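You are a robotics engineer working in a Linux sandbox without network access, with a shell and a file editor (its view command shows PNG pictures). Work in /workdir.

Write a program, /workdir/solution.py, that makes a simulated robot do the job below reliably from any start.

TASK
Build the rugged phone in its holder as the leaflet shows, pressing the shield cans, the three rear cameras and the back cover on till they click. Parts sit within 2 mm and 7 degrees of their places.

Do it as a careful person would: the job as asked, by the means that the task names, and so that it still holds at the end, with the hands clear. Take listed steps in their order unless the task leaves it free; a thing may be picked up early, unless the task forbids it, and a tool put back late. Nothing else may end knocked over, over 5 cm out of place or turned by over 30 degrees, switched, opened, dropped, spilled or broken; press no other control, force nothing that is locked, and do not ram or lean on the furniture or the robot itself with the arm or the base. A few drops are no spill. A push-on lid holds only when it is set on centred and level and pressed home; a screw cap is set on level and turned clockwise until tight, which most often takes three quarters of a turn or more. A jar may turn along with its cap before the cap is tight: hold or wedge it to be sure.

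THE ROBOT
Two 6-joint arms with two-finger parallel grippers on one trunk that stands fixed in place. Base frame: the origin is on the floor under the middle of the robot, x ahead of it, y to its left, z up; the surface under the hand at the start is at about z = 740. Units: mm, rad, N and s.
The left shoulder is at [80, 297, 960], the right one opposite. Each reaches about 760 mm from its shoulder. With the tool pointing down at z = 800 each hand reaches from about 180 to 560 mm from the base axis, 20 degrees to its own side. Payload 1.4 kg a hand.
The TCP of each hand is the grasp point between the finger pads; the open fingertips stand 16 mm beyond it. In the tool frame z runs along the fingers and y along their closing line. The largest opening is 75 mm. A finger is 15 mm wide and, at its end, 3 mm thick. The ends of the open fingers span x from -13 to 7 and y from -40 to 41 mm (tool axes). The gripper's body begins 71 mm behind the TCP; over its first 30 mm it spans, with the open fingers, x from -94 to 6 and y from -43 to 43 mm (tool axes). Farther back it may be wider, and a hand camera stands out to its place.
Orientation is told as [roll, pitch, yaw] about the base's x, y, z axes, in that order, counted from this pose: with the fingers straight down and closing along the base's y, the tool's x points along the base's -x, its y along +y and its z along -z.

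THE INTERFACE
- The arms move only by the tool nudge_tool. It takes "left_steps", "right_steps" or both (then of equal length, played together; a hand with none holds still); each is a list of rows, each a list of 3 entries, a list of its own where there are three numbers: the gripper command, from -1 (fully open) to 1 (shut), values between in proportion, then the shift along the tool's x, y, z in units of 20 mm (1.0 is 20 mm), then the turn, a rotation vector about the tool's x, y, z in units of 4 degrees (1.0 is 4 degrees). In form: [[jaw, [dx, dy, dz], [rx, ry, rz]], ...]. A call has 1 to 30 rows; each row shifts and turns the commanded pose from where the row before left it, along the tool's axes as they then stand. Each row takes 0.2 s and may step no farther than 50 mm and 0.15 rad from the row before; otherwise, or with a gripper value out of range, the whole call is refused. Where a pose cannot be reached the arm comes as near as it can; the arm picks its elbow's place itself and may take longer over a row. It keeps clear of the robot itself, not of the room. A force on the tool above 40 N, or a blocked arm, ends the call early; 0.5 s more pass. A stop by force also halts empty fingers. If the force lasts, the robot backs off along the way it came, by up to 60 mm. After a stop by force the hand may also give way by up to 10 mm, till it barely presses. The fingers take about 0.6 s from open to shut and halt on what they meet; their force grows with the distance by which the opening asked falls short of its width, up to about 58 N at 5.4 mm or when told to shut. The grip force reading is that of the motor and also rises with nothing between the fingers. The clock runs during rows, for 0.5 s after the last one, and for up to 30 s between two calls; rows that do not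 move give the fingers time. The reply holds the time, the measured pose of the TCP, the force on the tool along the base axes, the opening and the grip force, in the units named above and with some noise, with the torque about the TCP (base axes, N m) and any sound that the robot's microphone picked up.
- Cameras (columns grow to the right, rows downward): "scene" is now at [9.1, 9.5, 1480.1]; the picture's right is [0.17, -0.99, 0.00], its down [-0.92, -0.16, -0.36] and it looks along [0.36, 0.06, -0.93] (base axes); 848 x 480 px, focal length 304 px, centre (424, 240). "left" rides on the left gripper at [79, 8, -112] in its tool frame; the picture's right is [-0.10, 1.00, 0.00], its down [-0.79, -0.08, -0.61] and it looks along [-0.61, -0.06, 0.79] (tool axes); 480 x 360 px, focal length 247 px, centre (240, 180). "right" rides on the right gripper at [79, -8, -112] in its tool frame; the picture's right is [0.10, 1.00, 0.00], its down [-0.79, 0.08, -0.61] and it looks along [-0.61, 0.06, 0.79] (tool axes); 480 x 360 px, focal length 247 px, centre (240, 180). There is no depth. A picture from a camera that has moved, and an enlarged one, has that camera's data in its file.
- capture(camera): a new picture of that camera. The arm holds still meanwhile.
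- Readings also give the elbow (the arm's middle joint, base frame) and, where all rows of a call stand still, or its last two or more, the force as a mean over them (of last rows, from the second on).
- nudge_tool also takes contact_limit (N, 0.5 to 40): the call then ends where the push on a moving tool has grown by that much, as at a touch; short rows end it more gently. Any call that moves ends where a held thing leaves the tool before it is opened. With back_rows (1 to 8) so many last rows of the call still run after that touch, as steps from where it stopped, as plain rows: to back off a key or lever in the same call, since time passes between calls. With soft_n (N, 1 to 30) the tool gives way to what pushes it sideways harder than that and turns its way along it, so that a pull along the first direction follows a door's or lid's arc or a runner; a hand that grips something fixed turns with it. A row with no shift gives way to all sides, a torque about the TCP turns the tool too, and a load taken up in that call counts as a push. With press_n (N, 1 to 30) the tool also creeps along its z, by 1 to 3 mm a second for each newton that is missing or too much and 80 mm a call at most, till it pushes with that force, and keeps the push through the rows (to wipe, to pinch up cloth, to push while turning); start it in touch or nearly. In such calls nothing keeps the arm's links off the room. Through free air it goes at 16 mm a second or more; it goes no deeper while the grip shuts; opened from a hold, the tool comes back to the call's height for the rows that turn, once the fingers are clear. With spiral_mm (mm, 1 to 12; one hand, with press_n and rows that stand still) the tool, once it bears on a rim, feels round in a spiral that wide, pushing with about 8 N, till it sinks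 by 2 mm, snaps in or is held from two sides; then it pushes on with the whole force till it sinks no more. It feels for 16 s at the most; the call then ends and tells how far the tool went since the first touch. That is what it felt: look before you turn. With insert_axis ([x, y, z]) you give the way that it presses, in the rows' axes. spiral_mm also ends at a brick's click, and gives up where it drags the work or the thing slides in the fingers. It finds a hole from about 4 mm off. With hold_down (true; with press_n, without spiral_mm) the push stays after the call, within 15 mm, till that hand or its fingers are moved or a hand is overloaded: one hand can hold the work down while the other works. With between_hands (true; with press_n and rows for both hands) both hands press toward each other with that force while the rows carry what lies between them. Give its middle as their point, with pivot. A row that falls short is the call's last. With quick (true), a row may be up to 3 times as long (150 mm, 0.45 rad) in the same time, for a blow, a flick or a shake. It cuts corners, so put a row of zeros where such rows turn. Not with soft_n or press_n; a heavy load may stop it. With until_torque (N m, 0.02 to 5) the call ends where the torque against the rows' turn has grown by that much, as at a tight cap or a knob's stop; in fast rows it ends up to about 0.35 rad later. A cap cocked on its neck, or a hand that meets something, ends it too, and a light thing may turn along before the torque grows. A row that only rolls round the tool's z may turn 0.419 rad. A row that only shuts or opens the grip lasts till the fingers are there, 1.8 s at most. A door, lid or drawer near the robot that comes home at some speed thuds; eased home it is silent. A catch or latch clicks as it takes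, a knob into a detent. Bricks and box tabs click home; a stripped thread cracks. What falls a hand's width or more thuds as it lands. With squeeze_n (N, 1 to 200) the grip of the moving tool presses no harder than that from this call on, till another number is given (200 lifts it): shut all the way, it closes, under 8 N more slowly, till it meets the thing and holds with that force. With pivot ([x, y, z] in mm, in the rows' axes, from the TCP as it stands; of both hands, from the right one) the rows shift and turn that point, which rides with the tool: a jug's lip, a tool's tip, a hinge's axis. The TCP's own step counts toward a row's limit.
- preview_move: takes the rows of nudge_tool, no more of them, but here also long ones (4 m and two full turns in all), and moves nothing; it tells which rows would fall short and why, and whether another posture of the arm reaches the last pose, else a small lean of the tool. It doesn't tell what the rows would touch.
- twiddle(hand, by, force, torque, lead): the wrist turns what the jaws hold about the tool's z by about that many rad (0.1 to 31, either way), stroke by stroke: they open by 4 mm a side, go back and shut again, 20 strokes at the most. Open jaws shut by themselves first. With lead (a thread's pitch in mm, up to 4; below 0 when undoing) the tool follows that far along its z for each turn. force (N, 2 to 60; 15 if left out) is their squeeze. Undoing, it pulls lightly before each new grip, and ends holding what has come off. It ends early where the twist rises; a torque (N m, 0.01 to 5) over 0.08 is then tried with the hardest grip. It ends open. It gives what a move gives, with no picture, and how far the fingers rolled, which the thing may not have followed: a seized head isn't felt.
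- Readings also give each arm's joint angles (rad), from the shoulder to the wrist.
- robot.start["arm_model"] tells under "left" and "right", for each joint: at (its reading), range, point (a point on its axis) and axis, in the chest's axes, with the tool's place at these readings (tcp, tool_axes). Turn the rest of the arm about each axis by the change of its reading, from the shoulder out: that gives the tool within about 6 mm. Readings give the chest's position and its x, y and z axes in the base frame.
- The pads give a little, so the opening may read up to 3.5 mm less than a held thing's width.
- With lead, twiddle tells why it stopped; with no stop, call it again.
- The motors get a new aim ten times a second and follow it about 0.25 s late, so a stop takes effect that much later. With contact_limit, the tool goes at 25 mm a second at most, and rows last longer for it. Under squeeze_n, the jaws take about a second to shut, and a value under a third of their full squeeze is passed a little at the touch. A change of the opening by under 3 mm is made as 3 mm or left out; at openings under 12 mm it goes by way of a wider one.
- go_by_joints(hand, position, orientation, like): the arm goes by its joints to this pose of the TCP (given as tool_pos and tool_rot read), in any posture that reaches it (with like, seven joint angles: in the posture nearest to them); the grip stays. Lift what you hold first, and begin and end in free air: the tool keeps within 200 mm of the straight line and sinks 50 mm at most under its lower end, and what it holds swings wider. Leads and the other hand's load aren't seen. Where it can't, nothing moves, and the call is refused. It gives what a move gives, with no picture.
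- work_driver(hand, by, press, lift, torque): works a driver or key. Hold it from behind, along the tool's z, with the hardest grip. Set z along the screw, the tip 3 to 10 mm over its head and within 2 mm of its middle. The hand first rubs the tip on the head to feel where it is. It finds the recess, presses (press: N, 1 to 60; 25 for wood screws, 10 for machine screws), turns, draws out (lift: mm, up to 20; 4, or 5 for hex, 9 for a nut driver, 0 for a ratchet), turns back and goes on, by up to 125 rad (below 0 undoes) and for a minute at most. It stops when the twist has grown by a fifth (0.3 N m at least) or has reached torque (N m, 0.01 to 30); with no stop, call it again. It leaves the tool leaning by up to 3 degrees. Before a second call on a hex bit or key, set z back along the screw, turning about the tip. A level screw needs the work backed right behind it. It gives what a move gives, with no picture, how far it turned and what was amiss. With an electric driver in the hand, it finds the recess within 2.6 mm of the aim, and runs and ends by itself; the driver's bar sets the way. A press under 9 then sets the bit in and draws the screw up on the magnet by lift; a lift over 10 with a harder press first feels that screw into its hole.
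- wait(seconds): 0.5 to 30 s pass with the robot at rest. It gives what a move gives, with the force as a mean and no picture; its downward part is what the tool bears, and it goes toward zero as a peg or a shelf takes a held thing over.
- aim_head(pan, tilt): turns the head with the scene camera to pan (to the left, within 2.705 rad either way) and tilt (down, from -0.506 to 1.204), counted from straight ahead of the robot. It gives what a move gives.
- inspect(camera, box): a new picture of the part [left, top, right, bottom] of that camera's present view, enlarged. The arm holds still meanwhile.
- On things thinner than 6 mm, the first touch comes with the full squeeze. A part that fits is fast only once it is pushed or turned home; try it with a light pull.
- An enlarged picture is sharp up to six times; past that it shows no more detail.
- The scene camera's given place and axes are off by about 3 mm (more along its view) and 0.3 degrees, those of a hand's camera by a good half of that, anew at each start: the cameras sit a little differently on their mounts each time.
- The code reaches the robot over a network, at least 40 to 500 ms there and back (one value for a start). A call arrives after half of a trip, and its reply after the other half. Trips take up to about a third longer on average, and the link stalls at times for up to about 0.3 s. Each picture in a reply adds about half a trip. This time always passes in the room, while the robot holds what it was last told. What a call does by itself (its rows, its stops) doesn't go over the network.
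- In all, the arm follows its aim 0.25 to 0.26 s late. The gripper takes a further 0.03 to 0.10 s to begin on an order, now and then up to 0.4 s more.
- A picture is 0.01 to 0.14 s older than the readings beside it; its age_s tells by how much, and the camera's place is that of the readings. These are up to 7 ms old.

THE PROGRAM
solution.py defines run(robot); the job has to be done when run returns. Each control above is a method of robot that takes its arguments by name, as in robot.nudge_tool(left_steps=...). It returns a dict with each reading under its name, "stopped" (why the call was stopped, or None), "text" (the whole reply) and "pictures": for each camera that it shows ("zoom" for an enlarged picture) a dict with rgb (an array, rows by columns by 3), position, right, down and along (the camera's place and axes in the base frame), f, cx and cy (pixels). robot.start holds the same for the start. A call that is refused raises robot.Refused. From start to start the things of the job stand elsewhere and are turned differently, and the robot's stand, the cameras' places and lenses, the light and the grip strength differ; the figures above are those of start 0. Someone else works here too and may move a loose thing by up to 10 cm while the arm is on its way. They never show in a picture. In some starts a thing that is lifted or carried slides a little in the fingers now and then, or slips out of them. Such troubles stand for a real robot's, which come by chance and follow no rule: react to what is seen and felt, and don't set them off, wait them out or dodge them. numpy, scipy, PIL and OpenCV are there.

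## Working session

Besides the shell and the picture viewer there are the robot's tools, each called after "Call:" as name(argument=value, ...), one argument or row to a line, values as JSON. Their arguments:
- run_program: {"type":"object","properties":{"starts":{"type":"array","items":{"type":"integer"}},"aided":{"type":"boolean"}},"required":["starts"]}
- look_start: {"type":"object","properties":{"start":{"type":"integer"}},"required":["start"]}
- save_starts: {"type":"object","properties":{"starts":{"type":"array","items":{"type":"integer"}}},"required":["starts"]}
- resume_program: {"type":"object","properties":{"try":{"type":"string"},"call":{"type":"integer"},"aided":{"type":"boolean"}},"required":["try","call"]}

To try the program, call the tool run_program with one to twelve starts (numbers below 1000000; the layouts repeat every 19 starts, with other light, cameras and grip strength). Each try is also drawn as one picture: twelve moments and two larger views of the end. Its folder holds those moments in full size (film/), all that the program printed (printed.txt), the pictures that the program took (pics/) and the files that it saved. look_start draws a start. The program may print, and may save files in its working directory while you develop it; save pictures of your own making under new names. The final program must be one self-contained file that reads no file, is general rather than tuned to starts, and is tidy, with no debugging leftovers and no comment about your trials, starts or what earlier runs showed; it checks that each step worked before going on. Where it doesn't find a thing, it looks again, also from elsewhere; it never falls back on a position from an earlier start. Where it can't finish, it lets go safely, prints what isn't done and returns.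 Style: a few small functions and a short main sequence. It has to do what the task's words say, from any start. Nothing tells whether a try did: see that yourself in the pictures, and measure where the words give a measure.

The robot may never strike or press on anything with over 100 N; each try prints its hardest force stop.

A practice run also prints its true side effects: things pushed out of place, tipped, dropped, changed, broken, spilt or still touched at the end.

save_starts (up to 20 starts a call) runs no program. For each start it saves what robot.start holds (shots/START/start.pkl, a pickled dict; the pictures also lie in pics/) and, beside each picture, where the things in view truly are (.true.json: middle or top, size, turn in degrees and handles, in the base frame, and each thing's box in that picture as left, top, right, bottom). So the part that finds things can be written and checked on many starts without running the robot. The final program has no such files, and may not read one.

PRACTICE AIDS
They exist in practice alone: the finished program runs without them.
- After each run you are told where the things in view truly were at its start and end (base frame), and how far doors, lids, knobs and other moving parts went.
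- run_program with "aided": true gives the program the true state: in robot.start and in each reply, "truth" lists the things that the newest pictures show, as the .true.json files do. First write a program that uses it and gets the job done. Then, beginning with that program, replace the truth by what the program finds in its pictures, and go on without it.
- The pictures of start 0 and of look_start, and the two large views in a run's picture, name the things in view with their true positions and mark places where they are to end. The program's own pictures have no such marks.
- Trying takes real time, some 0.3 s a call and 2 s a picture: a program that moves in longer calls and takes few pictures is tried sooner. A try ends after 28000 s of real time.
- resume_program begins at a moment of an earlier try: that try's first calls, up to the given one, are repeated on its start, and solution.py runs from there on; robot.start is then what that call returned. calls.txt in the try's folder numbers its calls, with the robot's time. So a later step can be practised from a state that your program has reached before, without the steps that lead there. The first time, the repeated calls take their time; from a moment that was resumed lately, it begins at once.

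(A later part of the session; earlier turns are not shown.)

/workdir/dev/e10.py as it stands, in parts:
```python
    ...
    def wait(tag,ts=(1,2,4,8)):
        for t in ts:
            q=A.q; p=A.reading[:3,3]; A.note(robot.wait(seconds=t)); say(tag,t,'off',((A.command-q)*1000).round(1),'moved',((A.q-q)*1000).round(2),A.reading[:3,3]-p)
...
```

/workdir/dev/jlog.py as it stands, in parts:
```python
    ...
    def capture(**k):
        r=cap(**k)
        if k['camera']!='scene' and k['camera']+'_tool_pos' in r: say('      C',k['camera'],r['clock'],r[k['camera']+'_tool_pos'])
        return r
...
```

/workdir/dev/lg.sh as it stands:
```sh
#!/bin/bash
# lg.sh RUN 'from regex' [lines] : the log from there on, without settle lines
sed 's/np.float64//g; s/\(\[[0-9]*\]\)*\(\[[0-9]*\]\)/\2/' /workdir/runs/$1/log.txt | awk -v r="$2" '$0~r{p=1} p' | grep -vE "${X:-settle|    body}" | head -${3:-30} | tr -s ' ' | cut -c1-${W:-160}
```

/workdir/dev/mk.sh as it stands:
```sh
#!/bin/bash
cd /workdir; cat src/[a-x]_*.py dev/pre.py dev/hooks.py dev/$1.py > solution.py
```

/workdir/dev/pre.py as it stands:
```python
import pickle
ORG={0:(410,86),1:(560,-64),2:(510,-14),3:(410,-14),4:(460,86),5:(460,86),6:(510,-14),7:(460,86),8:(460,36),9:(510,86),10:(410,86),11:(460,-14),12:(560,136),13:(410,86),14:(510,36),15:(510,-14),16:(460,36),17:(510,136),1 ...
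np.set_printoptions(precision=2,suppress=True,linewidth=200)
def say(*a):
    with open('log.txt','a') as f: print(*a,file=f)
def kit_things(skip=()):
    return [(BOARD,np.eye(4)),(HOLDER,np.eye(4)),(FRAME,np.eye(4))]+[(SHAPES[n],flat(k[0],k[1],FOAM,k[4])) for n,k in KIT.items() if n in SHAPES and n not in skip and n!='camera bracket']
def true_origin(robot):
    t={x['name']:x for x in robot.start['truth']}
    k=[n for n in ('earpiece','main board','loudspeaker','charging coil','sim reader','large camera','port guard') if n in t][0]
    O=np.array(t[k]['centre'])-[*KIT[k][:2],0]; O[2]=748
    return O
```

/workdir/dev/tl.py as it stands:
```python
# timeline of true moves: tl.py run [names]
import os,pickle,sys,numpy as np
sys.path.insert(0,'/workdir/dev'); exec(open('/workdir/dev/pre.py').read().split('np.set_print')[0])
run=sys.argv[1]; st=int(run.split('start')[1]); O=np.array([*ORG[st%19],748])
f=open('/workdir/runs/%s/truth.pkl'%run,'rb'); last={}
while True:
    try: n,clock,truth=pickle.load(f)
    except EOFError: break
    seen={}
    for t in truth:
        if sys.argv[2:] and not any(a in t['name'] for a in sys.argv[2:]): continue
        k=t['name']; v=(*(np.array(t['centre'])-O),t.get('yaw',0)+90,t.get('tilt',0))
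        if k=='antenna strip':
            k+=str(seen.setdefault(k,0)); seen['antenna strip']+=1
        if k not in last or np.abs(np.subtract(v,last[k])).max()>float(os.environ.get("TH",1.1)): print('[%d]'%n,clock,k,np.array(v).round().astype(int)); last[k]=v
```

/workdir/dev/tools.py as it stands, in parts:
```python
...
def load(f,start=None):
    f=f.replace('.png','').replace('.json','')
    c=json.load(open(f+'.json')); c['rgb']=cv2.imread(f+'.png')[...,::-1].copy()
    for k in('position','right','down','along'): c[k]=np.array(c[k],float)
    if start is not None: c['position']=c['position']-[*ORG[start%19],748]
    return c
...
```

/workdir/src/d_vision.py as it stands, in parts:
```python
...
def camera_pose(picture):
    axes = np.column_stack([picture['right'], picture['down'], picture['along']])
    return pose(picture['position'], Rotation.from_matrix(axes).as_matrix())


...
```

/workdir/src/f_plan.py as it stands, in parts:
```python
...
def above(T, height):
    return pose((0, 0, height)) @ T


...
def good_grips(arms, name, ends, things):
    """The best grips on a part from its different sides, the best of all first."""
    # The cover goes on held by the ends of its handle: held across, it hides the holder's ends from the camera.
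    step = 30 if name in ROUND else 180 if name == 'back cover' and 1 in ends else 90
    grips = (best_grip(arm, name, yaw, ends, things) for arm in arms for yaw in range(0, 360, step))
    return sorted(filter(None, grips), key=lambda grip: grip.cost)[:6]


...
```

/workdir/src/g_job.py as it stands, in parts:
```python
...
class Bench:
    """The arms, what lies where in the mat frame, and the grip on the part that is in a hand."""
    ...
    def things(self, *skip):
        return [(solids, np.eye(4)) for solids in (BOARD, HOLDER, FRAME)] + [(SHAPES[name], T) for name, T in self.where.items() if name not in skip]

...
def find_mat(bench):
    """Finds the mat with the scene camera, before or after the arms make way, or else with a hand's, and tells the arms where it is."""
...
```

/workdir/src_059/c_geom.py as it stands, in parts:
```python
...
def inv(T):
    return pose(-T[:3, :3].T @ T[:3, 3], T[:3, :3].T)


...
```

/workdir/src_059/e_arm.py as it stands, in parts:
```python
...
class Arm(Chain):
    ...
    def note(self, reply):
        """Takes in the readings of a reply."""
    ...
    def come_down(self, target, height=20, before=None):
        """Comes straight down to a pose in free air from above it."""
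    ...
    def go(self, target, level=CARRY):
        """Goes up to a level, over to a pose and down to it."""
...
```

```bash
cd /workdir; X=xxx dev/lg.sh 062_start100 '^near antenna' 9; grep -n "passed its limit" -B0 runs/062_start100/calls.txt | cut -c1-300 | head; head -3 runs/062_start100/calls.txt | cut -c1-300; python3 dev/tl.py 062_start105 earpiece; python3 dev/tl.py 062_start110 'selfie camera'
```

```text
near antenna strip right 90 10 cost 0.23 [(22.0), (12.0)] clock 1212.0
[90] see [0.96 0.92] 0.93 [ 0.24 0.5 -0. ] [-0. 0.1 0.1]
 settle 0 [ 0.24 0.21 16.14]
 settle 1 [-0.97 0.11 0.78]
 settle 2 [-1.13 -0.35 -0.85]
[91] see [0.95 0.93] 0.88 [-0.19 -0.05 0. ] [ 0. 0. -0.]
 settle 0 [-0.06 -0.16 0.32]
STOP stopped in row 1 (right hand): the force on the tool passed its limit at 40 N (the readings are from after the stop); the commanded pose is now the measure
FAILED near antenna strip stopped in row 1 (right hand): the force on the tool passed its limit at 40 N (the readings are from after the stop); the commanded po
1 0.8 s go_by_joints
2 1.7 s go_by_joints
3 1.9 s capture
[0] None earpiece [ 43 225  11  90   0]
[24] None earpiece [-1 73 27  0  0]
[24] None earpiece [ 0 74 19  0  0]
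[30] None earpiece [ 3 74 20  1  8]
[40] None earpiece [ 2 74 20 -1  8]
[46] None earpiece [ 1 74 20  3  8]
[91] None earpiece [ 2 74 20  1  8]
[0] None selfie camera [ 43 275  11   0   0]
[27] None selfie camera [ 63 273   3  17 180]
[37] None selfie camera [ 24  74  28   0 179]
[37] None selfie camera [ 26  73  22   0 179]
[37] None selfie camera [ 26  74  19   0 180]
```

```bash
cd /workdir; dev/lg.sh 062_start105 '^earpiece' 24; dev/lg.sh 062_start110 '^selfie' 22
```

```text
earpiece left 270 5 cost 0.45 [(22.0), (8.0)] clock 263.2
[23] see [0.93 0.95] 0.92 [-0.08 -0.13 0. ] [-0.1 0. 0.2]
[24] see [0.95 0.97] 0.88 [ 0.14 -0.02 0. ] [-0.1 0. 0.4]
 gripped 19.0 of 20 in hand [ 0.38 0.5 -0.19] [ 0. -0.04 0.3 ]
 down 0 rim 1.5 1.7 [0.81 0.73] [-0.3 0.21 0.04] [-0.1 -0.1 -0.2] F [ 1. -1.4 1.9] width 19.0
 released [0. 0. 0.] [-0.06 0.04 0. ] 0.1
[25] see [0.76 0.72] 0.56 [-0.13 -0.05 0.03] [-1.2 -0. -0.1]
 left [-0.43 0.16 0.03] [-1.2 0. -0.3]
DONE earpiece 334
selfie camera left 270 5 cost 0.3 [(22.0), (12.0)] clock 304.6
[26] see [0.66 0.72] 0.86 [ 0.01 -0.06 0. ] [ 0. -0. 0.4]
[27] see [0.67 0.7 ] 0.77 [-0.02 0.09 0. ] [ 0. -0. -0.4]
 gripped 11.0 of 12 in hand [-0.17 -0.27 0.34] [-0.06 0.11 -0.26]
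 down 0 rim 1.5 1.7 [0.75 0.65] [0.08 0.24 0.26] [-0.2 0. 0.1] F [ 1.8 0.1 -0.2] width 11.0
 released [0. 0. 0.] [ 0.75 0.49 -0.32] -0.1
[28] see [0.72 0.67] 0.18 [-0.09 -0.24 0.01] [0. 0.4 0.3] | 0.37 [ 5.14 -2.52 0.05] [-0. 0.4 -0.4] ev 0.74
 left [-0.01 -0. 0.01] [0. 0.4 0.5]
DONE selfie camera 374
long shield can left 0 5 cost 0.2 [(22.0), (12.0)] clock 345.6
[29] see [0.79 0.78] 0.68 [0. 0.1 0. ] [ 0.1 -0.1 -0.2]
[30] see [0.79 0.79] 0.67 [ 0.01 -0.18 0. ] [ 0. -0.1 0.7]
 gripped 8.7 of 10 in hand [-0.87 -0.57 0.46] [0.03 0.05 0.68]
 down 0 rim 2.5 2.5 [0.77 0.61] [-1.06 0.17 1.52] [0. 0.4 0.2] F [-2.3 0.8 2.3] width 8.7
 down 1 rim 2.5 2.5 [0.77 0.7 ] [-0.2 0.33 1.43] [-0.3 0.2 -0.1] F [1.4 0.1 2.7] width 8.7
selfie camera left 270 20 cost 1.04 [(22.0), (12.0)] clock 256.0
[25] see [0.82 0.84] 0.78 [0.12 0.07 0. ] [ 0. 0. -0.3]
[26] see [0.78 0.82] 0.67 [-0.09 0.01 0. ] [0. 0. 0.2]
[27] see [0.76 0.82] 0.68 [-0.13 -0.27 0. ] [0. 0. 0.]
 crept [-1.26 5.52 8.13]
[28] see [0.8 0.82] 0.21 [-1.06 0.76 -0. ] [-0. 0. -2.9] ev -0.7
FAILED selfie camera the selfie camera is not where it was [('left', 34.0), ('right', 75.0)] False
[33] examined selfie camera [0.62 0.6 0.62 0.6 ] [ 63.22 273.06 0.8 ] 15.1 lean 3.9 evidence 0.4 
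[34] level 0.5 [ 63.74 273.42 0. ] 16.6
AGAIN selfie camera [ 37.74 199.42 -15.4 ] [ 0. -0. 16.6]
selfie camera left 0 15 cost 1.21 [(22.0), (5.0)] clock 296.8
[35] see [0.98 0.93] 0.55 [ 0.45 -0.02 -0. ] [0. 0. 0.2]
[36] see [0.99 0.94] 0.57 [ 0.27 -0.02 -0. ] [0. 0. 0.1]
[37] see [0.98 0.93] 0.62 [-0.03 -0.06 -0. ] [0. 0. 0.1]
 gripped 11.0 of 12 in hand [-0.13 -0.35 0.97] [0.22 0.01 0.18]
 down 0 rim 1.5 2.8 [0.85 0.8 ] [ 1. -1.09 2.49] [-0.5 -0.1 -0.1] F [-5.9 4.1 -0.5] width 10.8
 down 1 rim 1.5 2.8 [0.68 0.62] [ 1.14 -2.02 1.45] [-0.5 -0.2 -0.2] F [-0.9 0.3 2.6] width 10.8
 down 2 rim 1.5 2.8 [0.66 0.59] [ 0.49 -1.17 1.1 ] [-0.6 -0.1 -0.2] F [-3.4 2.5 2. ] width 10.8
 released [0. 0. 0.] [0.2 1.31 0.61] -0.2
[38] see [0.81 0.76] 0.4 [0.83 0.36 0. ] [-0.2 1. -0.1] ev 0.76
 left [ 1.32 -0.81 0. ] [-0.2 1. -0.3]
DONE selfie camera 394
```

```bash
cd /workdir; X=xxx dev/lg.sh 062_start110 '^selfie' 14; awk '$2>255 && $2<292' runs/062_start110/calls.txt | tr '\n' ';'; echo; awk '$2>1211 && $2<1240' runs/062_start100/calls.txt | tr '\n' ';'; echo; ls runs/062_start110 | grep -v loc | head -20; ls runs/062_start110/pics | sed -n 1,5p; cat dev/creep.py; cat dev/pic.py; grep -c crept runs/0{54,57,59,62}_start*/log.txt | grep -v ':0' | tr '\n' ' '; grep -h crept runs/0{54,57,59,62}_start*/log.txt | tr -s ' ' | tr '\n' ' '
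```

```text
selfie camera left 270 20 cost 1.04 [(22.0), (12.0)] clock 256.0
[25] see [0.82 0.84] 0.78 [0.12 0.07 0. ] [ 0. 0. -0.3]
 settle 0 [ 0.02 1.33 16.22]
 settle 1 [ 1.07 -1.75 -2.1 ]
 settle 2 [0.07 2.22 3.81]
[26] see [0.78 0.82] 0.67 [-0.09 0.01 0. ] [0. 0. 0.2]
 settle 0 [-0.75 0.52 1.36]
 settle 1 [-0.71 -0.27 0.48]
[27] see [0.76 0.82] 0.68 [-0.13 -0.27 0. ] [0. 0. 0.]
 settle 0 [-1.36 0.21 0.34]
 crept [-1.26 5.52 8.13]
[28] see [0.8 0.82] 0.21 [-1.06 0.76 -0. ] [-0. 0. -2.9] ev -0.7
FAILED selfie camera the selfie camera is not where it was [('left', 34.0), ('right', 75.0)] False
[33] examined selfie camera [0.62 0.6 0.62 0.6 ] [ 63.22 273.06 0.8 ] 15.1 lean 3.9 evidence 0.4 
153 256.0 s nudge_tool;154 256.1 s capture;155 256.5 s inspect;156 259.2 s nudge_tool;157 260.1 s go_by_joints;158 264.6 s nudge_tool;159 264.7 s capture;160 265.0 s inspect;161 268.3 s nudge_tool;162 271.4 s nudge_tool;163 274.4 s nudge_tool;164 274.6 s capture;165 274.8 s inspect;166 278.2 s nudge_tool;167 278.3 s capture;168 278.6 s inspect;169 281.1 s nudge_tool;170 282.4 s nudge_tool;171 282.5 s capture;172 282.8 s inspect;173 285.2 s nudge_tool;174 286.1 s go_by_joints;175 291.9 s nudge_tool;
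763 1212.0 s nudge_tool;764 1212.9 s go_by_joints;765 1213.1 s preview_move;766 1219.9 s nudge_tool;767 1221.0 s nudge_tool;768 1221.3 s capture;769 1221.6 s inspect;770 1225.0 s nudge_tool;771 1225.3 s capture;772 1225.6 s inspect;773 1228.3 s nudge_tool;774 1230.4 s nudge_tool;775 1231.3 s go_by_joints;776 1235.7 s nudge_tool;777 1236.0 s capture;778 1236.4 s inspect;779 1239.9 s nudge_tool;
calls.txt
film
film.png
log.txt
pics
printed.txt
solution.py
truth.pkl
000_left.json
000_left.png
000_right.json
000_right.png
000_scene.json
def run(robot):
    bench=Bench(robot); find_mat(bench); rng=np.random.default_rng(0); rows=[]
    for arm,names in zip(bench.arms,(('headphone socket','large camera','earpiece'),('loudspeaker','port guard','vibration motor'))):
        for name in names:
            grip=good_grips([arm],name,{0:bench.where[name]},bench.things(name))[0]
            target=above(bench.where[name]@grip.hand,35); arm.jaw=37; arm.go(target)
            for k in range(12):
                arm.come_down(target); ps=[arm.reading[:3,3]]; qs=[arm.q]; res=arm.command-arm.q-arm.drag[:,0]
                for what in (('still','shut','still','open'),('wait','shut','still','open'),('shut','still','still','open'))[k%3]:
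                    if what=='wait': arm.note(robot.wait(seconds=1.5))
                    elif what=='still': arm.grip(arm.jaw)
                    elif what=='shut': arm.grip(14,squeeze_n=30)
                    else: arm.grip(37)
                    ps.append(arm.reading[:3,3]); qs.append(arm.q)
                rows.append((k%3,np.diff(ps,axis=0),np.diff(qs,axis=0),res))
        arm.park()
    pickle.dump(rows,open('creep.pkl','wb'))
# pic.py RUN call... : the pictures that the given calls took
import sys,glob,cv2,numpy as np,os
run='/workdir/runs/'+sys.argv[1]
calls=[l.split() for l in open(run+'/calls.txt')]
shots=[int(c[0]) for c in calls if c[-1] in('capture','inspect')]
fs=[f for f in sorted(glob.glob(run+'/pics/*.png'),key=lambda f:int(os.path.basename(f).split('_')[0])) if not os.path.basename(f).startswith('000')]
fs=fs[-len(shots):]
ims=[]
for n in sys.argv[2:]:
    im=cv2.resize(cv2.imread(fs[shots.index(int(n))]),(640,480),interpolation=cv2.INTER_CUBIC); cv2.putText(im,n,(5,18),0,.6,(0,255,255),2); ims.append(im)
ims+=[0*ims[0]]*(len(ims)%2)
cv2.imwrite('/workdir/v/a.png',np.vstack([np.hstack(ims[k:k+2]) for k in range(0,len(ims),2)]))
runs/054_start21/log.txt:1 runs/054_start26/log.txt:1 runs/054_start37/log.txt:1 runs/057_start17/log.txt:3 runs/057_start6/log.txt:7 runs/057_start8/log.txt:1 runs/059_start76/log.txt:1 runs/059_start80/log.txt:4 runs/059_start82/log.txt:3 runs/059_start85/log.txt:1 runs/059_start96/log.txt:1 runs/062_start103/log.txt:2 runs/062_start107/log.txt:4 runs/062_start108/log.txt:1 runs/062_start109/log.txt:1 runs/062_start110/log.txt:3  crept [-0.16 -0.63 -1.38]  crept [0.35 1.37 1.47]  crept [ 0.65 -0.69 1.51]  crept [-0.69 -0.25 -1.54]  crept [0.8 1.15 2.7 ]  crept [ 4.52 -3.41 4.34]  crept [ 0.14 1.98 -1.19]  crept [ 1.34 -1.82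 1.58]  crept [ 1.65 -0.86 2.72]  crept [-0.69 -1.14 2.17]  crept [-1.35 -0.22 -1.51]  crept [-1.2 0.85 -1.88]  crept [ 0.67 -0.16 1.75]  crept [0.8 1.65 2.4 ]  crept [ 0.96 -0.37 1.37]  crept [1.47 0.68 1.99]  crept [ 0.38 -0.95 1.56]  crept [0.42 2.55 1.26]  crept [0.91 1.04 1.89]  crept [0.27 0.43 1.78]  crept [2.13 0.5 1.84]  crept [-0.36 -2.03 1.57]  crept [-0.52 4.77 4.07]  crept [ 1.36 -0.39 3.05]  crept [-1.71 0.22 -3.67]  crept [ 0.14 -0.76 1.19]  crept [ 0.17 0.65 -1.62]  crept [1.3 0.65 1.84]  crept [0.33 0.84 3.51]  crept [-0.05 -1.99 3.02]  crept [1.55 2.84 4.9 ]  crept [ 0.16 -1.81 1.27]  crept [-1.26 5.52 8.13]  crept [ 0.99 -3.15 1.73]  crept [-0.63 -0.09 -1.74] 
```

```bash
cd /workdir; python3 dev/pic.py 062_start110 168 172 167 171 && cp v/a.png v/b.png && python3 dev/pic.py 062_start100 772 778 771 777 && echo ok
```

```text
ok
```

View /workdir/v/b.png

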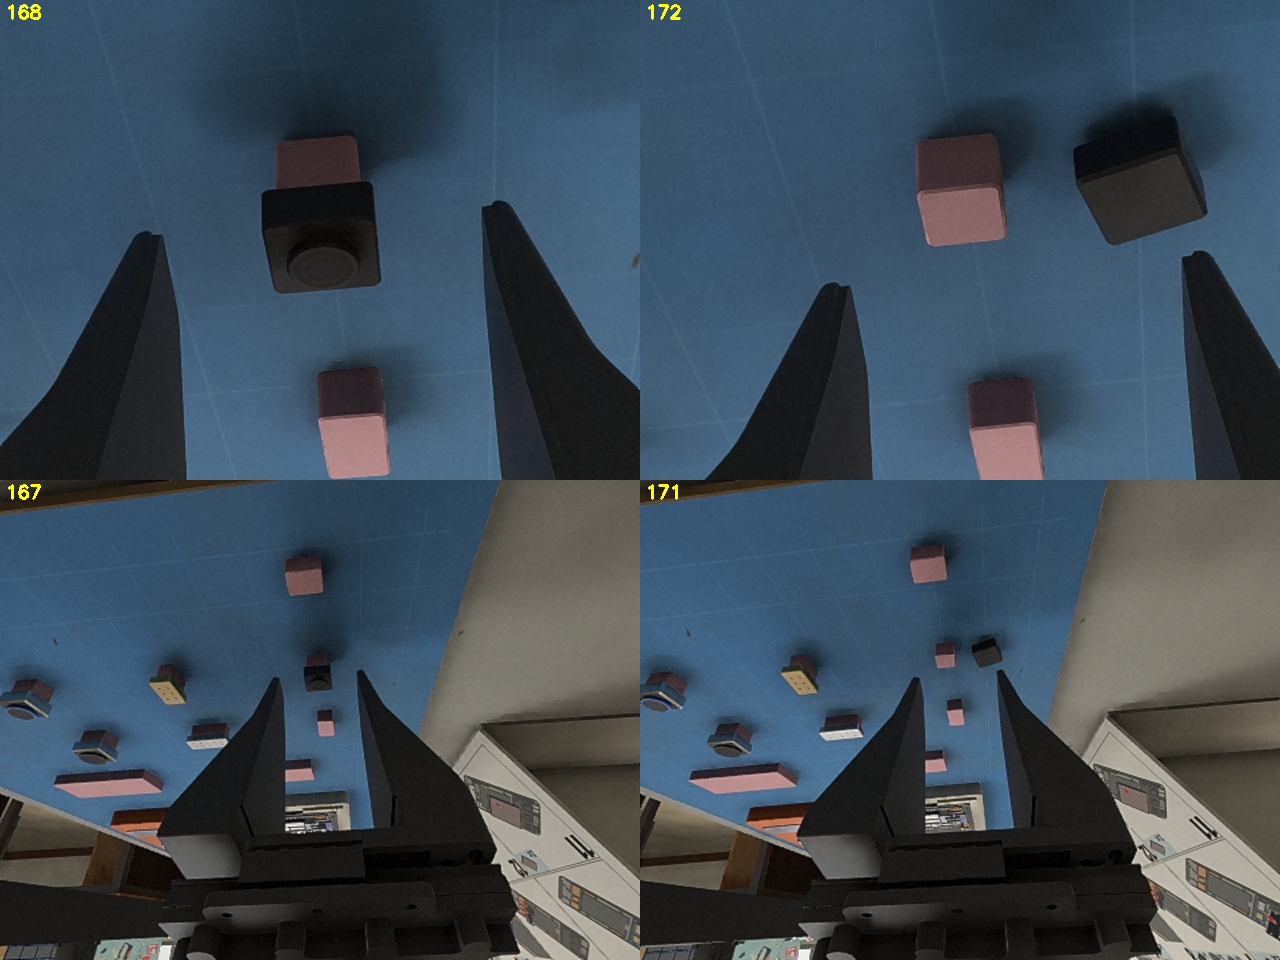

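View /workdir/v/a.png

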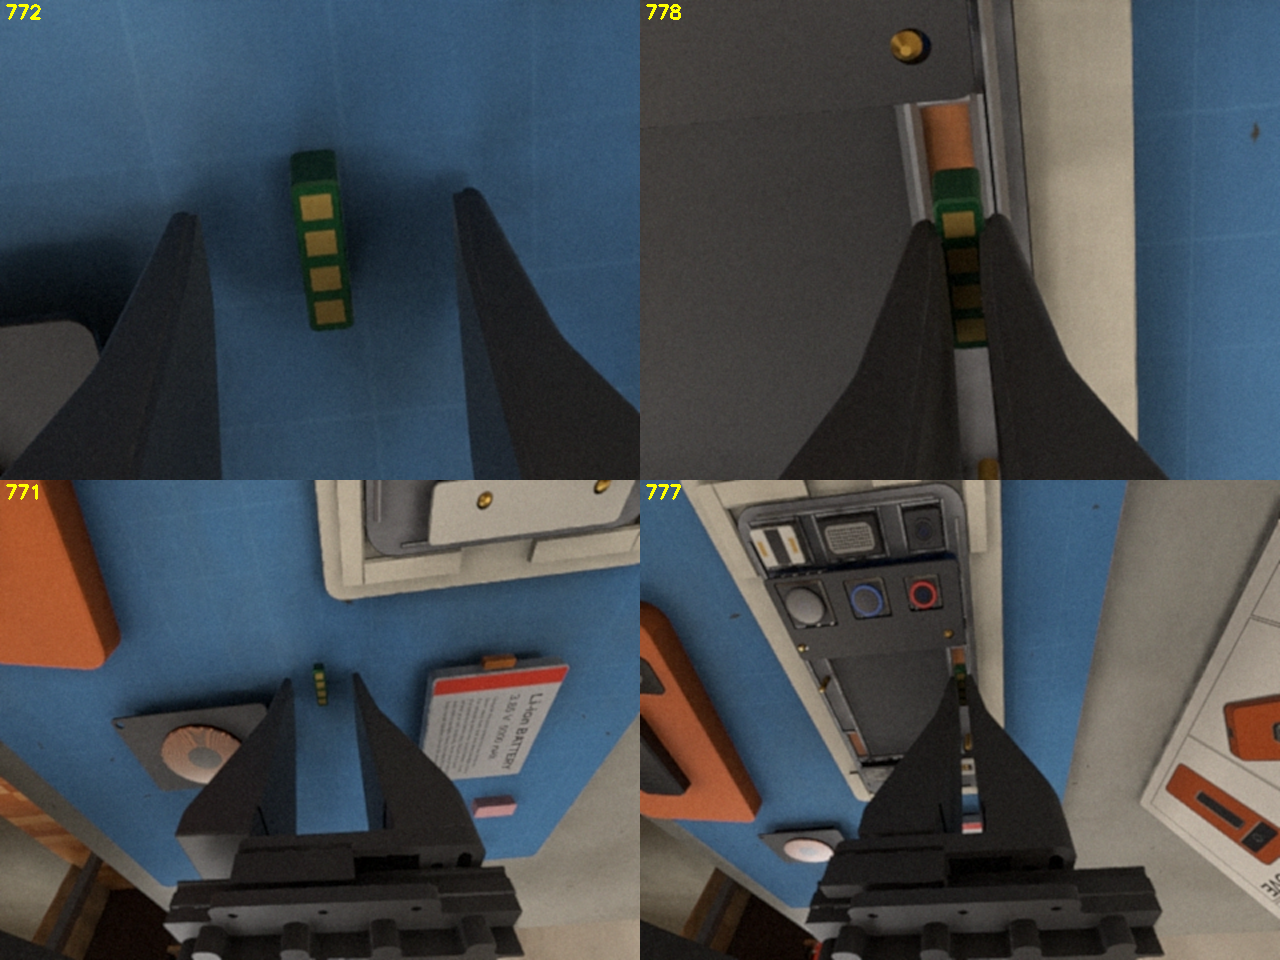

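```bash
cd /workdir; cat > dev/t63.py <<'E'
import pickle,numpy as np,glob
np.set_printoptions(precision=1,suppress=True,linewidth=220)
for f in sorted(glob.glob('runs/06[01]*/creep.pkl')):
    rows=pickle.load(open(f,'rb')); print(f,len(rows))
    if len(rows[0])<4: continue
    for i,(k,dp,dq,res) in enumerate(rows):
        n=np.linalg.norm(dp,axis=1)
        if n.max()>1.2: j=n.argmax(); print(i//12,i%12,('still shut still open','wait shut still open','shut still still open')[k],n,'dp',dp[j],'dq',dq[j]*1000,'res',res*1000)
E
python3 dev/t63.py; awk '$2>1240 && $2<1300' runs/062_start100/calls.txt | tr '\n' ';'; grep STOP runs/062_start100/log.txt
```

```text
runs/061_start80/creep.pkl 72
1 8 shut still still open [1.7 0.1 0.1 0.2] dp [ 1.7  0.2 -0.1] dq [ 0.6  1.1 -1.8 -4.4  1.8 -1.4] res [-0.3 -1.9  3.  -3.8  2.8 -3.3]
1 9 still shut still open [0.1 1.8 0.1 0.1] dp [1.7 0.2 0.7] dq [-0.8  0.2 -4.2 -0.   0.1  2.2] res [ 0.6  1.4 -2.   1.9  0.  -0.1]
2 2 shut still still open [1.7 0.  0.  0.1] dp [1.1 0.1 1.2] dq [ 0.6 -0.6 -4.3  1.8  1.7  1.4] res [ 2.2  0.8 -4.4  3.4  3.1 -0.1]
2 9 still shut still open [0.1 0.4 0.  1.4] dp [-1.3 -0.4  0.4] dq [ 0.8 -0.7 -0.4  6.2  0.4  1.3] res [ 1.  -3.1  1.  -0.2  0.   0.8]
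3 0 still shut still open [0.6 1.3 0.  0.1] dp [0.7 0.6 0.9] dq [ 1.2 -2.2  0.1 -1.7  1.1  1.1] res [ 1.  -5.1  7.  -5.8 -1.6 -0.4]
3 2 shut still still open [1.5 0.  0.  0.1] dp [ 1.   0.8 -0.7] dq [ 0.8  0.7  1.2 -6.2 -0.7  1.7] res [ 1.   2.9  0.  -3.5 -1.5 -1.4]
3 7 wait shut still open [0.2 1.2 0.  0.1] dp [0.4 0.3 1.1] dq [ 0.6 -1.3 -2.2  1.6  0.6  0.5] res [ 1.3  1.1 -5.7  3.9 -1.4  0.3]
3 8 shut still still open [1.3 0.1 0.  0. ] dp [0.7 0.2 1.1] dq [ 0.2  0.1 -4.9  2.8  0.5  0.2] res [ 1.8 -2.1  4.8 -2.9  3.3  0. ]
3 9 still shut still open [0.1 1.4 0.1 1.1] dp [-0.5  0.2 -1.3] dq [ 0.3 -1.2  7.5 -6.6 -0.9  0.3] res [ 1.3 -5.2  7.6 -6.6  0.3 -0.5]
3 10 wait shut still open [0.1 1.3 0.1 0.1] dp [ 0.6  0.4 -1. ] dq [-0.1  1.5  1.1 -5.  -1.3  0.9] res [-1.   1.5 -1.4  0.3 -3.7 -3.6]
5 0 still shut still open [0.1 1.6 0.  0.2] dp [1.3 0.1 0.9] dq [-0.3  1.4 -6.5  2.  -0.7 -1.3] res [ 4.5 -0.6 -4.   4.2  2.   2.3]
5 7 wait shut still open [0.2 1.3 0.1 0. ] dp [1.2 0.5 0.4] dq [ 0.6 -1.  -0.2 -3.8 -0.2  0.6] res [ 1.4 -0.1  3.  -5.3  0.6  2.8]
5 8 shut still still open [1.8 0.1 0.1 0.1] dp [1.2 0.7 1.2] dq [ 0.7 -2.  -1.6 -1.6 -1.3 -0.3] res [ 0.4 -1.6  3.5 -4.6 -1.   2.5]
runs/061_start85/creep.pkl 72
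0 0 still shut still open [0.2 4.  0.  0.6] dp [-1.2 -0.3 -3.8] dq [ 0.4 10.3 -5.   3.7  0.9  0.1] res [-2.   2.6  1.5  0.8 -2.  -2.2]
0 1 wait shut still open [0.4 2.7 0.2 0.4] dp [-0.9 -0.2 -2.5] dq [  0.1  -2.3  14.4 -10.3   0.8   2. ] res [-0.8 -5.2  3.1 -1.8  1.  -1.3]
0 2 shut still still open [1.8 0.1 0.1 0.1] dp [ 1.  -0.   1.5] dq [-0.5 -0.7 -4.7  1.9 -2.9 -0.4] res [ -0.8  -0.1 -18.3   8.4  -2.   -2. ]
0 3 still shut still open [1.2 4.2 0.1 0.5] dp [-2.  -0.8 -3.6] dq [-0.1  2.6  9.4 -3.2 -2.6 -2.4] res [-2.8  2.  -0.7 -0.9 -0.4 -2.8]
0 4 wait shut still open [0.6 6.5 0.  3.7] dp [-2.6 -0.9 -5.9] dq [-0.  11.1  1.7  1.9 -2.2 -1.6] res [-1.7  4.3 11.4 -5.1 -2.1 -2.1]
0 7 wait shut still open [1.9 0.3 0.  1.9] dp [-0.5 -0.2 -1.8] dq [ 0.6 -0.1  7.4 -5.5  1.5  0.5] res [ 0.4 -0.9  5.4 -4.6 -1.8 -1.2]
0 8 shut still still open [6.4 0.1 0.  1. ] dp [-1.9 -0.9 -6. ] dq [  1.6   4.8  14.6 -10.6   2.    0.3] res [ 0.9  2.  -3.   0.8  2.9 -1.5]
0 9 still shut still open [0.1 3.2 0.2 0.5] dp [-0.9 -0.1 -3.1] dq [  0.3  -1.9  16.1 -12.4   1.1  -1.7] res [  0.6   2.4 -11.1   3.4   2.3   0.7]
0 10 wait shut still open [0.3 0.6 0.  3.6] dp [-1.7  0.1 -3.2] dq [-0.3  2.5  7.9 -3.5  1.4 -0.6] res [-1.1  4.4 -0.7 -1.1  0.9  2. ]
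0 11 shut still still open [2.2 0.  0.1 0.4] dp [-1.3  1.1 -1.4] dq [-3.  -1.4  8.2 -3.4 -1.5 -1.1] res [-4.5 -2.7 15.7 -6.3 -0.7 -1.5]
2 0 still shut still open [4.2 2.3 0.  0.7] dp [-2.3 -0.4 -3.5] dq [ 0.6 -1.4 16.7 -9.4  0.5 -0.9] res [ 2.9 -4.9  4.   2.9  0.9 -0.1]
2 1 wait shut still open [2.8 1.4 0.  0.4] dp [ 2.1 -0.5  1.7] dq [ 1.1  0.3 -7.3  0.2 -0.6  0.5] res [-0.7  1.7 -5.9  0.7 -0.1 -3.3]
2 3 still shut still open [2.  0.7 0.1 0.3] dp [ 1.5 -0.1  1.4] dq [ 1.  -0.3 -5.2  0.5  1.6  0.5] res [ -1.6   2.9 -11.3   2.3  -0.3  -3.1]
2 5 shut still still open [2.6 0.  0.1 2. ] dp [ 1.7 -0.1  2. ] dq [-0.4  0.9 -9.5  3.8 -2.4  0.2] res [-0.3  4.7 -5.2  0.7 -2.9 -0.5]
2 7 wait shut still open [0.4 2.4 0.1 0.3] dp [ 2.4 -0.1  0.4] dq [ 0.4  3.6 -8.5 -2.1 -0.6 -1.2] res [-2.  -2.4 -4.5 -0.2 -0.4 -0.4]
2 9 still shut still open [0.4 2.1 0.1 1.3] dp [ 0.2  0.1 -2.1] dq [ -0.2   0.4   7.7 -10.1  -0.2  -0.4] res [  2.    0.7 -15.9  10.1  -1.7  -0.9]
2 10 wait shut still open [0.3 3.9 0.1 0.4] dp [-1.5  0.3 -3.6] dq [-1.3  3.7  7.6 -5.1 -1.5  0.2] res [-0.7  0.1  2.1 -0.5 -2.8 -1.6]
2 11 shut still still open [1.7 0.  0.1 0.2] dp [ 0.8 -0.8  1.3] dq [ 2.4  0.5 -6.4  3.8  1.8  0.2] res [  0.1   5.4 -11.9   4.1   0.1  -2.7]
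3 0 still shut still open [2.3 3.9 0.  0.4] dp [ 0.5 -0.1  3.9] dq [-0.5 -3.7 -8.2  8.7 -0.3 -0.6] res [-1.  -1.7 14.7 -4.7 -1.5 -1.9]
3 1 wait shut still open [0.5 2.6 0.1 2. ] dp [1.9 0.6 1.6] dq [  0.1   4.7 -15.6   5.6  -0.5   0.8] res [ 1.4 -0.3  7.5 -5.4 -1.8  0.1]
3 2 shut still still open [1.9 0.1 0.1 2.7] dp [0.9 0.1 2.6] dq [-0.7 -3.8 -2.9  2.  -2.2 -1.9] res [-0.2  4.7 -7.   1.9 -0.1 -0.9]
3 4 wait shut still open [0.2 1.4 0.2 0.1] dp [-0.2  0.   1.4] dq [-0.1  1.7 -8.9  9.1 -0.5  0. ] res [-0.6  0.6 -5.2  5.6 -0.4 -0.5]
3 6 still shut still open [3.4 3.2 0.1 1.1] dp [-1.2 -0.4 -3.2] dq [-0.6 -0.5 13.7 -9.3 -0.9  0.6] res [-1.8  0.4  0.   0.3  1.5  0.6]
3 7 wait shut still open [0.4 3.3 0.1 0.2] dp [1.8 0.3 2.7] dq [ 0.1 -0.7 -9.3  3.   0.6 -1.2] res [-0.4  0.6  5.9 -7.  -0.1 -1.2]
3 8 shut still still open [1.3 0.1 0.1 0.3] dp [-1.2 -0.3 -0.4] dq [ 0.3 -0.5  2.5  2.3  0.6 -1.5] res [-0.2 -2.3  4.8  1.3  0.3 -1.6]
3 9 still shut still open [ 0.4 10.6  0.   0.1] dp [ -3.5  -0.7 -10. ] dq [  0.8   5.8  28.3 -19.3   1.2   0.5] res [-0.4 -0.7 17.9 -8.3  0.8 -3.2]
3 10 wait shut still open [1.1 3.4 0.  0.7] dp [0.7 0.1 3.3] dq [  0.3   1.3 -15.7  12.7   1.5   0.3] res [ 0.5 -6.3  6.9 -1.1  2.8  1.3]
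5 0 still shut still open [0.5 1.4 0.  0.1] dp [-0.2  0.  -1.4] dq [ 1.5  2.8  0.6 -1.7  3.7  1.4] res [ 1.8 -0.5  0.8  0.7  0.7  3.7]
5 1 wait shut still open [0.1 2.3 0.1 1.4] dp [0.8 0.5 2.1] dq [  0.1   2.  -12.4   9.   -1.7   0.2] res [-1.   1.6 -5.9  6.4 -2.7 -0.3]
5 2 shut still still open [1.8 0.  0.1 1.4] dp [ 1.5  0.4 -0.9] dq [  0.8  -1.1   5.6 -11.2   1.4  -1.7] res [ 0.8 -4.7  0.6 -4.2  1.6 -0.5]
5 3 still shut still open [0.6 3.3 0.2 1.6] dp [ 0.9 -0.6  3.1] dq [ -0.7   0.4 -12.9  11.    2.4  -0.6] res [-1.7 -0.6 -3.3  4.3  0.5 -3.1]
5 4 wait shut still open [0.9 4.4 0.1 3.8] dp [2.2 0.2 3.8] dq [ -0.3  -0.2 -14.8   8.    0.5   0.3] res [-1.9 -0.  -6.3  8.2  0.2 -2.6]
5 6 still shut still open [0.2 2.  0.1 1.2] dp [-0.6  0.1  1.9] dq [ 0.8 -5.   2.1  3.   1.   0.7] res [ 0.4 -5.2  3.6  2.7  1.2 -1.1]
5 7 wait shut still open [1.2 1.5 0.1 0.5] dp [-1.4 -0.1 -0.5] dq [ 0.  -1.7  5.3  0.2 -0.8  1.7] res [-1.7 -7.9 17.4 -5.  -2.4 -0.9]
5 9 still shut still open [0.2 1.7 0.2 1.3] dp [ 0.9  0.2 -1.4] dq [ 0.2  2.4  1.  -6.3  0.6  0.5] res [ 0.2  2.1 11.1 -5.5  1.5  2.2]
5 10 wait shut still open [3.1 2.6 0.1 0.2] dp [-0.3 -0.8 -3. ] dq [ -2.2   0.3  11.1 -10.7  -2.2  -1.2] res [-2.9 -3.4  8.4 -4.6 -1.1  2.1]
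5 11 shut still still open [1.5 0.  0.1 0.5] dp [-0.5  0.2  1.4] dq [ 1.4  0.3 -5.8  7.8  2.6  3.2] res [ -0.2   2.7 -14.1  11.    2.2   2.4]
780 1244.2 s nudge_tool;781 1244.3 s capture;782 1244.8 s inspect;783 1246.5 s nudge_tool;784 1248.6 s nudge_tool;785 1248.8 s capture;786 1249.3 s inspect;787 1252.2 s nudge_tool;788 1253.0 s go_by_joints;789 1253.4 s preview_move;790 1259.7 s nudge_tool;791 1260.6 s go_by_joints;792 1260.8 s preview_move;793 1267.2 s nudge_tool;794 1267.4 s capture;795 1267.8 s inspect;796 1271.2 s nudge_tool;797 1274.3 s nudge_tool;798 1277.4 s nudge_tool;799 1277.7 s capture;800 1278.1 s inspect;801 1280.0 s nudge_tool;802 1280.9 s go_by_joints;803 1283.0 s nudge_tool;804 1284.0 s go_by_joints;805 1290.1 s nudge_tool;806 1290.3 s capture;807 1290.7 s inspect;808 1291.9 s go_by_joints;809 1295.2 s nudge_tool;810 1295.5 s capture;811 1295.8 s inspect;812 1298.1 s preview_move;813 1299.0 s go_by_joints;814 1299.2 s preview_move;STOP stopped in row 1 (right hand): the force on the tool passed its limit at 40 N (the readings are from after the stop); the commanded pose is now the measured one [ 0.7 -1.3  0.2] 4.9 stopped in row 1 (right hand): the force on the tool passed its limit at 40 N (the readings are from after the stop); the commanded pose is now the measured one
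```

```bash
cd /workdir; cat > dev/creep2.py <<'E'
def run(robot):
    bench=Bench(robot); find_mat(bench); arm=bench.arms[0]; name='headphone socket'
    grip=good_grips([arm],name,{0:bench.where[name]},bench.things(name))[0]
    target=above(bench.where[name]@grip.hand,35); arm.jaw=37; arm.go(target)
    def series(n,what):
        out=[]
        for _ in range(n):
            r=robot.capture(camera='right') if what=='cap' else robot.wait(seconds=0.5)
            out.append((r['clock'],r['left_tool_pos'][2],1000*r['left_joint angles'][3],r['left_force'][2],r['left_width'],r['left_gripper_force']))
        arm.note(r); out=np.array(out)
        say('   t',out[:,0]-out[0,0]); say('   z',out[:,1]-z0); say('   F',out[:,3])
    for k in range(8):
        arm.come_down(target); z0=arm.reading[2,3]-0; z0=arm.reply['left_tool_pos'][2]
        say('down',k,z0,1000*(arm.command-arm.q-arm.drag[:,0]),arm.q)
        series(10,'cap')
        series(4,'wait')
        arm.grip(14,squeeze_n=30); say('  shut',arm.reply['left_tool_pos'][2]-z0)
        series(6,'cap')
        arm.grip(37); say('  open',arm.reply['left_tool_pos'][2]-z0)
        series(4,'cap')
    say(arm.reply['text'])
E
dev/mk.sh creep2
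```

```text
(no output)
```

Call:
run_program(
  starts=[85],
  aided=true,
)

```text
start 85: the program crashed; ended at 33 s after 14 calls; force stops 0; side effects: none; picture: runs/063_start85/film.png
truly, at the start (base frame, mm): earpiece middle [553.0, 311.0, 759.0], turned 0.0 degrees; selfie camera middle [553.0, 361.0, 759.0], turned -90.0 degrees; headphone socket middle [553.0, 408.0, 759.0], turned -90.0 degrees; loudspeaker middle [553.0, -169.0, 759.0], turned -90.0 degrees; vibration motor middle [553.0, -229.0, 759.0], turned -90.0 degrees; sim reader middle [488.0, -169.0, 759.0], turned 0.0 degrees; antenna strip middle [498.0, -229.0, 759.0], turned -90.0 degrees; antenna strip middle [453.0, -229.0, 759.0], turned -90.0 degrees; main board middle [513.0, 246.0, 758.0], turned -90.0 degrees; camera bracket middle [338.0, 270.0, 753.0], turned 122.0 degrees; charge port board middle [383.0, -169.0, 758.0], turned -90.0 degrees; port guard middle [383.0, -229.0, 759.0], turned -90.0 degrees; flat battery middle [523.0, -82.0, 760.0], turned -90.0 degrees; charging coil middle [388.0, -84.0, 758.0], turned -90.0 degrees; long shield can middle [483.0, 311.0, 758.0], turned -90.0 degrees; short shield can middle [483.0, 361.0, 758.0], turned 0.0 degrees
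truly, at the end (base frame, mm): earpiece middle [553.0, 311.0, 759.0], turned 0.0 degrees; selfie camera middle [553.0, 361.0, 759.0], turned -90.0 degrees; headphone socket middle [553.0, 408.0, 759.0], turned -90.0 degrees; loudspeaker middle [553.0, -169.0, 759.0], turned -90.0 degrees; vibration motor middle [553.0, -229.0, 759.0], turned -90.0 degrees; sim reader middle [488.0, -169.0, 759.0], turned 0.0 degrees; main board middle [513.0, 246.0, 758.0], turned -90.0 degrees; camera bracket middle [338.0, 270.0, 753.0], turned 122.0 degrees; charge port board middle [383.0, -169.0, 758.0], turned -90.0 degrees; port guard middle [383.0, -229.0, 759.0], turned -90.0 degrees; flat battery middle [523.0, -82.0, 760.0], turned -90.0 degrees; charging coil middle [388.0, -84.0, 758.0], turned -90.0 degrees; long shield can middle [483.0, 311.0, 758.0], turned -90.0 degrees; short shield can middle [483.0, 361.0, 758.0], turned 0.0 degrees; large camera middle [413.0, 311.0, 760.0], turned -90.0 degrees; medium camera middle [413.0, 361.0, 760.0], turned -90.0 degrees
Traceback (most recent call last):
  File "solution.py", line 1512, in run
    series(10,'cap')
    ~~~~~~^^^^^^^^^^
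  File "solution.py", line 1506, in series
    out.append((r['clock'],r['left_tool_pos'][2],1000*r['left_joint angles'][3],r['left_force'][2],r['left_width'],r['left_gripper_force']))
                ~^^^^^^^^^
KeyError: 'clock'
```

```bash
cd /workdir; cat runs/063_start85/log.txt | tr -s ' ' | cut -c1-200 | grep -v '^ t' ; grep -m1 '^   t' runs/063_start85/log.txt
```

```text
[1]mat scene [514.59 85.38 748.69] -0.43 [0.67 0.3 ]
down 0 812.7 [-0.79 -5.46 19.79 -6.14 0.47 0.38] [-0.21 1.15 0.7 1.12 1.53 -0.21]
```

```bash
cd /workdir; cat > dev/creep2.py <<'E'
def run(robot):
    bench=Bench(robot); find_mat(bench); arm=bench.arms[0]; name='headphone socket'
    grip=good_grips([arm],name,{0:bench.where[name]},bench.things(name))[0]
    target=above(bench.where[name]@grip.hand,35); arm.jaw=37; arm.go(target)
    def series(n,what):
        out=[]
        for _ in range(n):
            if what=='cap': out.append((camera_pose(robot.capture(camera='left')['pictures']['left'])@inv(arm.mount))[2,3])
            else: arm.note(robot.wait(seconds=0.5)); out.append(arm.reading[2,3])
        say('   ',what,(np.array(out)-z0).round(1))
    for k in range(8):
        arm.come_down(target); z0=arm.reading[2,3]
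        say('down',k,round(z0,1),(1000*(arm.command-arm.q-arm.drag[:,0])).round(0))
        series(10,'cap')
        series(5,'wait')
        arm.grip(14,squeeze_n=30); say('  shut',round(arm.reading[2,3]-z0,1),(1000*(arm.command-arm.q-arm.drag[:,0])).round(0))
        series(5,'cap')
        arm.grip(37); say('  open',round(arm.reading[2,3]-z0,1))
        series(4,'cap')
    say(arm.reply['text'])
E
dev/mk.sh creep2
```

```text
(no output)
```

Call:
run_program(
  starts=[85],
  aided=true,
)

```text
start 85: the program ran to its end; ended at 232 s after 228 calls; force stops 0; side effects: none; picture: runs/064_start85/film.png
truly, at the start (base frame, mm): earpiece middle [553.0, 311.0, 759.0], turned 0.0 degrees; selfie camera middle [553.0, 361.0, 759.0], turned -90.0 degrees; headphone socket middle [553.0, 408.0, 759.0], turned -90.0 degrees; loudspeaker middle [553.0, -169.0, 759.0], turned -90.0 degrees; vibration motor middle [553.0, -229.0, 759.0], turned -90.0 degrees; sim reader middle [488.0, -169.0, 759.0], turned 0.0 degrees; antenna strip middle [498.0, -229.0, 759.0], turned -90.0 degrees; antenna strip middle [453.0, -229.0, 759.0], turned -90.0 degrees; main board middle [513.0, 246.0, 758.0], turned -90.0 degrees; camera bracket middle [338.0, 270.0, 753.0], turned 122.0 degrees; charge port board middle [383.0, -169.0, 758.0], turned -90.0 degrees; port guard middle [383.0, -229.0, 759.0], turned -90.0 degrees; flat battery middle [523.0, -82.0, 760.0], turned -90.0 degrees; charging coil middle [388.0, -84.0, 758.0], turned -90.0 degrees; long shield can middle [483.0, 311.0, 758.0], turned -90.0 degrees; short shield can middle [483.0, 361.0, 758.0], turned 0.0 degrees
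truly, at the end (base frame, mm): earpiece middle [553.0, 311.0, 759.0], turned 0.0 degrees; selfie camera middle [553.0, 361.0, 759.0], turned -90.0 degrees; headphone socket middle [553.0, 408.0, 759.0], turned -90.0 degrees; main board middle [513.0, 246.0, 758.0], turned -90.0 degrees; camera bracket middle [338.0, 270.0, 753.0], turned 122.0 degrees; charge port board middle [383.0, -169.0, 758.0], turned -90.0 degrees; port guard middle [383.0, -229.0, 759.0], turned -90.0 degrees; flat battery middle [523.0, -82.0, 760.0], turned -90.0 degrees; charging coil middle [388.0, -84.0, 758.0], turned -90.0 degrees; long shield can middle [483.0, 311.0, 758.0], turned -90.0 degrees; short shield can middle [483.0, 361.0, 758.0], turned 0.0 degrees; large camera middle [413.0, 311.0, 760.0], turned -90.0 degrees; medium camera middle [413.0, 361.0, 760.0], turned -90.0 degrees; small camera middle [413.0, 408.0, 760.0], turned -90.0 degrees; rugged back cover middle [368.0, 86.0, 760.0], turned -90.0 degrees; rugged phone frame middle [510.0, 86.0, 767.0], turned -90.0 degrees
```

```bash
cd /workdir; cat runs/064_start85/log.txt | tr -s ' ' | cut -c1-200 
```

```text
[1]mat scene [514.59 85.38 748.69] -0.43 [0.67 0.3 ]
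down 0 791.3 [-0. -2. -5. 0. -0. -3.]
 cap [-0.2 -0.1 -0.1 -0.1 -0. -0. 0.1 0.1 0.1 0.1]
 wait [0.3 0.4 0.4 0.5 0.6]
 shut 6.0 [-0. 0. 15. -6. 2. -2.]
 cap [6. 6. 6. 6. 6.]
 open 5.3
 cap [4.8 4.7 4.7 4.7]
down 1 793.3 [-1. -1. -4. 2. -1. -1.]
 cap [-0.3 -0.3 -0.3 -0.3 -0.3 -0.3 -0.3 -0.3 -0.3 -0.3]
 wait [-0.2 -0.2 -0.2 -0.2 -0.2]
 shut -2.4 [ 0. -4. -6. 4. 1. 0.]
 cap [-2.2 -2.2 -2.2 -2.2 -2.3]
 open -2.4
 cap [-2.2 -2.2 -2.2 -2.2]
down 2 794.4 [ 0. 1. -5. 3. 3. -1.]
 cap [0.1 0.1 0.1 0.1 0.1 0.1 0.2 0.2 0.2 0.2]
 wait [0.3 0.3 0.4 0.4 0.4]
 shut 1.0 [-0. 2. -2. -1. 3. -0.]
 cap [1. 1. 1. 1. 0.9]
 open 4.3
 cap [4. 4. 4. 3.9]
down 3 790.7 [-0. -3. -7. 1. 1. -2.]
 cap [-0.4 -0.4 -0.4 -0.4 -0.4 -0.3 -0.3 -0.3 -0.3 -0.3]
 wait [0.1 0.1 0.2 0.2 0.3]
 shut 1.2 [ 0. 1. -10. 4. 0. -2.]
 cap [1.2 1.3 1.3 1.3 1.3]
 open 1.3
 cap [1.3 1.3 1.3 1.3]
down 4 794.6 [-1. -0. -2. 3. -1. -1.]
 cap [0.3 0.2 0.3 0.3 0.3 0.3 0.3 0.4 0.5 0.5]
 wait [0.6 0.6 0.7 0.7 0.8]
 shut 4.0 [ 0. -2. 17. -3. 1. -0.]
 cap [4. 4. 4. 4. 4.]
 open 4.3
 cap [4.3 4.3 4.3 4.3]
down 5 799.4 [-1. -2. 18. -9. -0. 1.]
 cap [2.1 2.1 2.1 2.1 2.1 2.1 2.1 2.1 2.1 2.1]
 wait [2.2 2.2 2.3 2.1 2.1]
 shut 2.0 [ -1. -5. 32. -13. 0. 0.]
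 cap [1.9 1.9 1.9 1.9 1.9]
 open 1.9
 cap [1.8 1.8 1.9 1.9]
down 6 792.2 [ 2. -3. -2. 3. 1. 2.]
 cap [-0.2 -0.1 -0.1 -0.1 -0.1 -0. 0.1 0.1 0.1 0.1]
 wait [0.1 0.2 0.2 0.3 0.3]
 shut 0.5 [ 2. -4. -0. 3. 2. 2.]
 cap [0.7 0.7 0.7 0.7 0.7]
 open 0.7
 cap [0.8 0.8 0.8 0.8]
down 7 798.6 [-2. 1. 8. -2. -1. 1.]
 cap [-0.5 -0.5 -0.4 -0.4 -0.4 -0.4 -0.4 -0.4 -0.4 -0.4]
 wait [-0.2 -0.2 -0.2 -0.2 -0.1]
 shut 2.0 [-0. -1. 20. -6. 0. 2.]
 cap [2. 2. 2. 2. 2.]
 open 1.4
 cap [1.4 1.2 1.2 1.2]
clock: 229.8
left_tool_pos: [562.9, 409.1, 816.1]
left_tool_rot: [0.002, -0.187, -0.007]
left_force: [1.6, 0.2, 0.5]
left_mean force: [1.44, 0.09, 0.27]
left_wrist_torque: [0.03, 0.0, 0.03]
left_width: 36.7
left_gripper_force: 0.0
left_joint angles: [-0.208, 1.148, 0.0, 0.693, 1.117, 1.532, -0.211]
left_elbow: [315.1, 354.0, 1068.3]
right_tool_pos: [250.5, -401.1, 965.3]
right_tool_rot: [0.0, 0.0, -0.005]
right_force: [1.0, -0.5, 0.0]
right_mean force: [0.25, 0.16, -0.02]
right_wrist_torque: [0.02, -0.01, 0.0]
right_width: 74.9
right_gripper_force: 0.1
right_joint angles: [-0.408, -0.063, 0.0, 1.943, 1.26, 1.571, -0.403]
right_elbow: [63.0, -301.0, 1223.0]
left joints allow a turn about the tool's z of: [1.745, -2.269]
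chest position: [0.1, -0.2, 960.0]
chest axes: [[1.0, 0.0, 0.0], [0.0, 1.0, 0.0], [0.0, 0.0, 1.0]]
```

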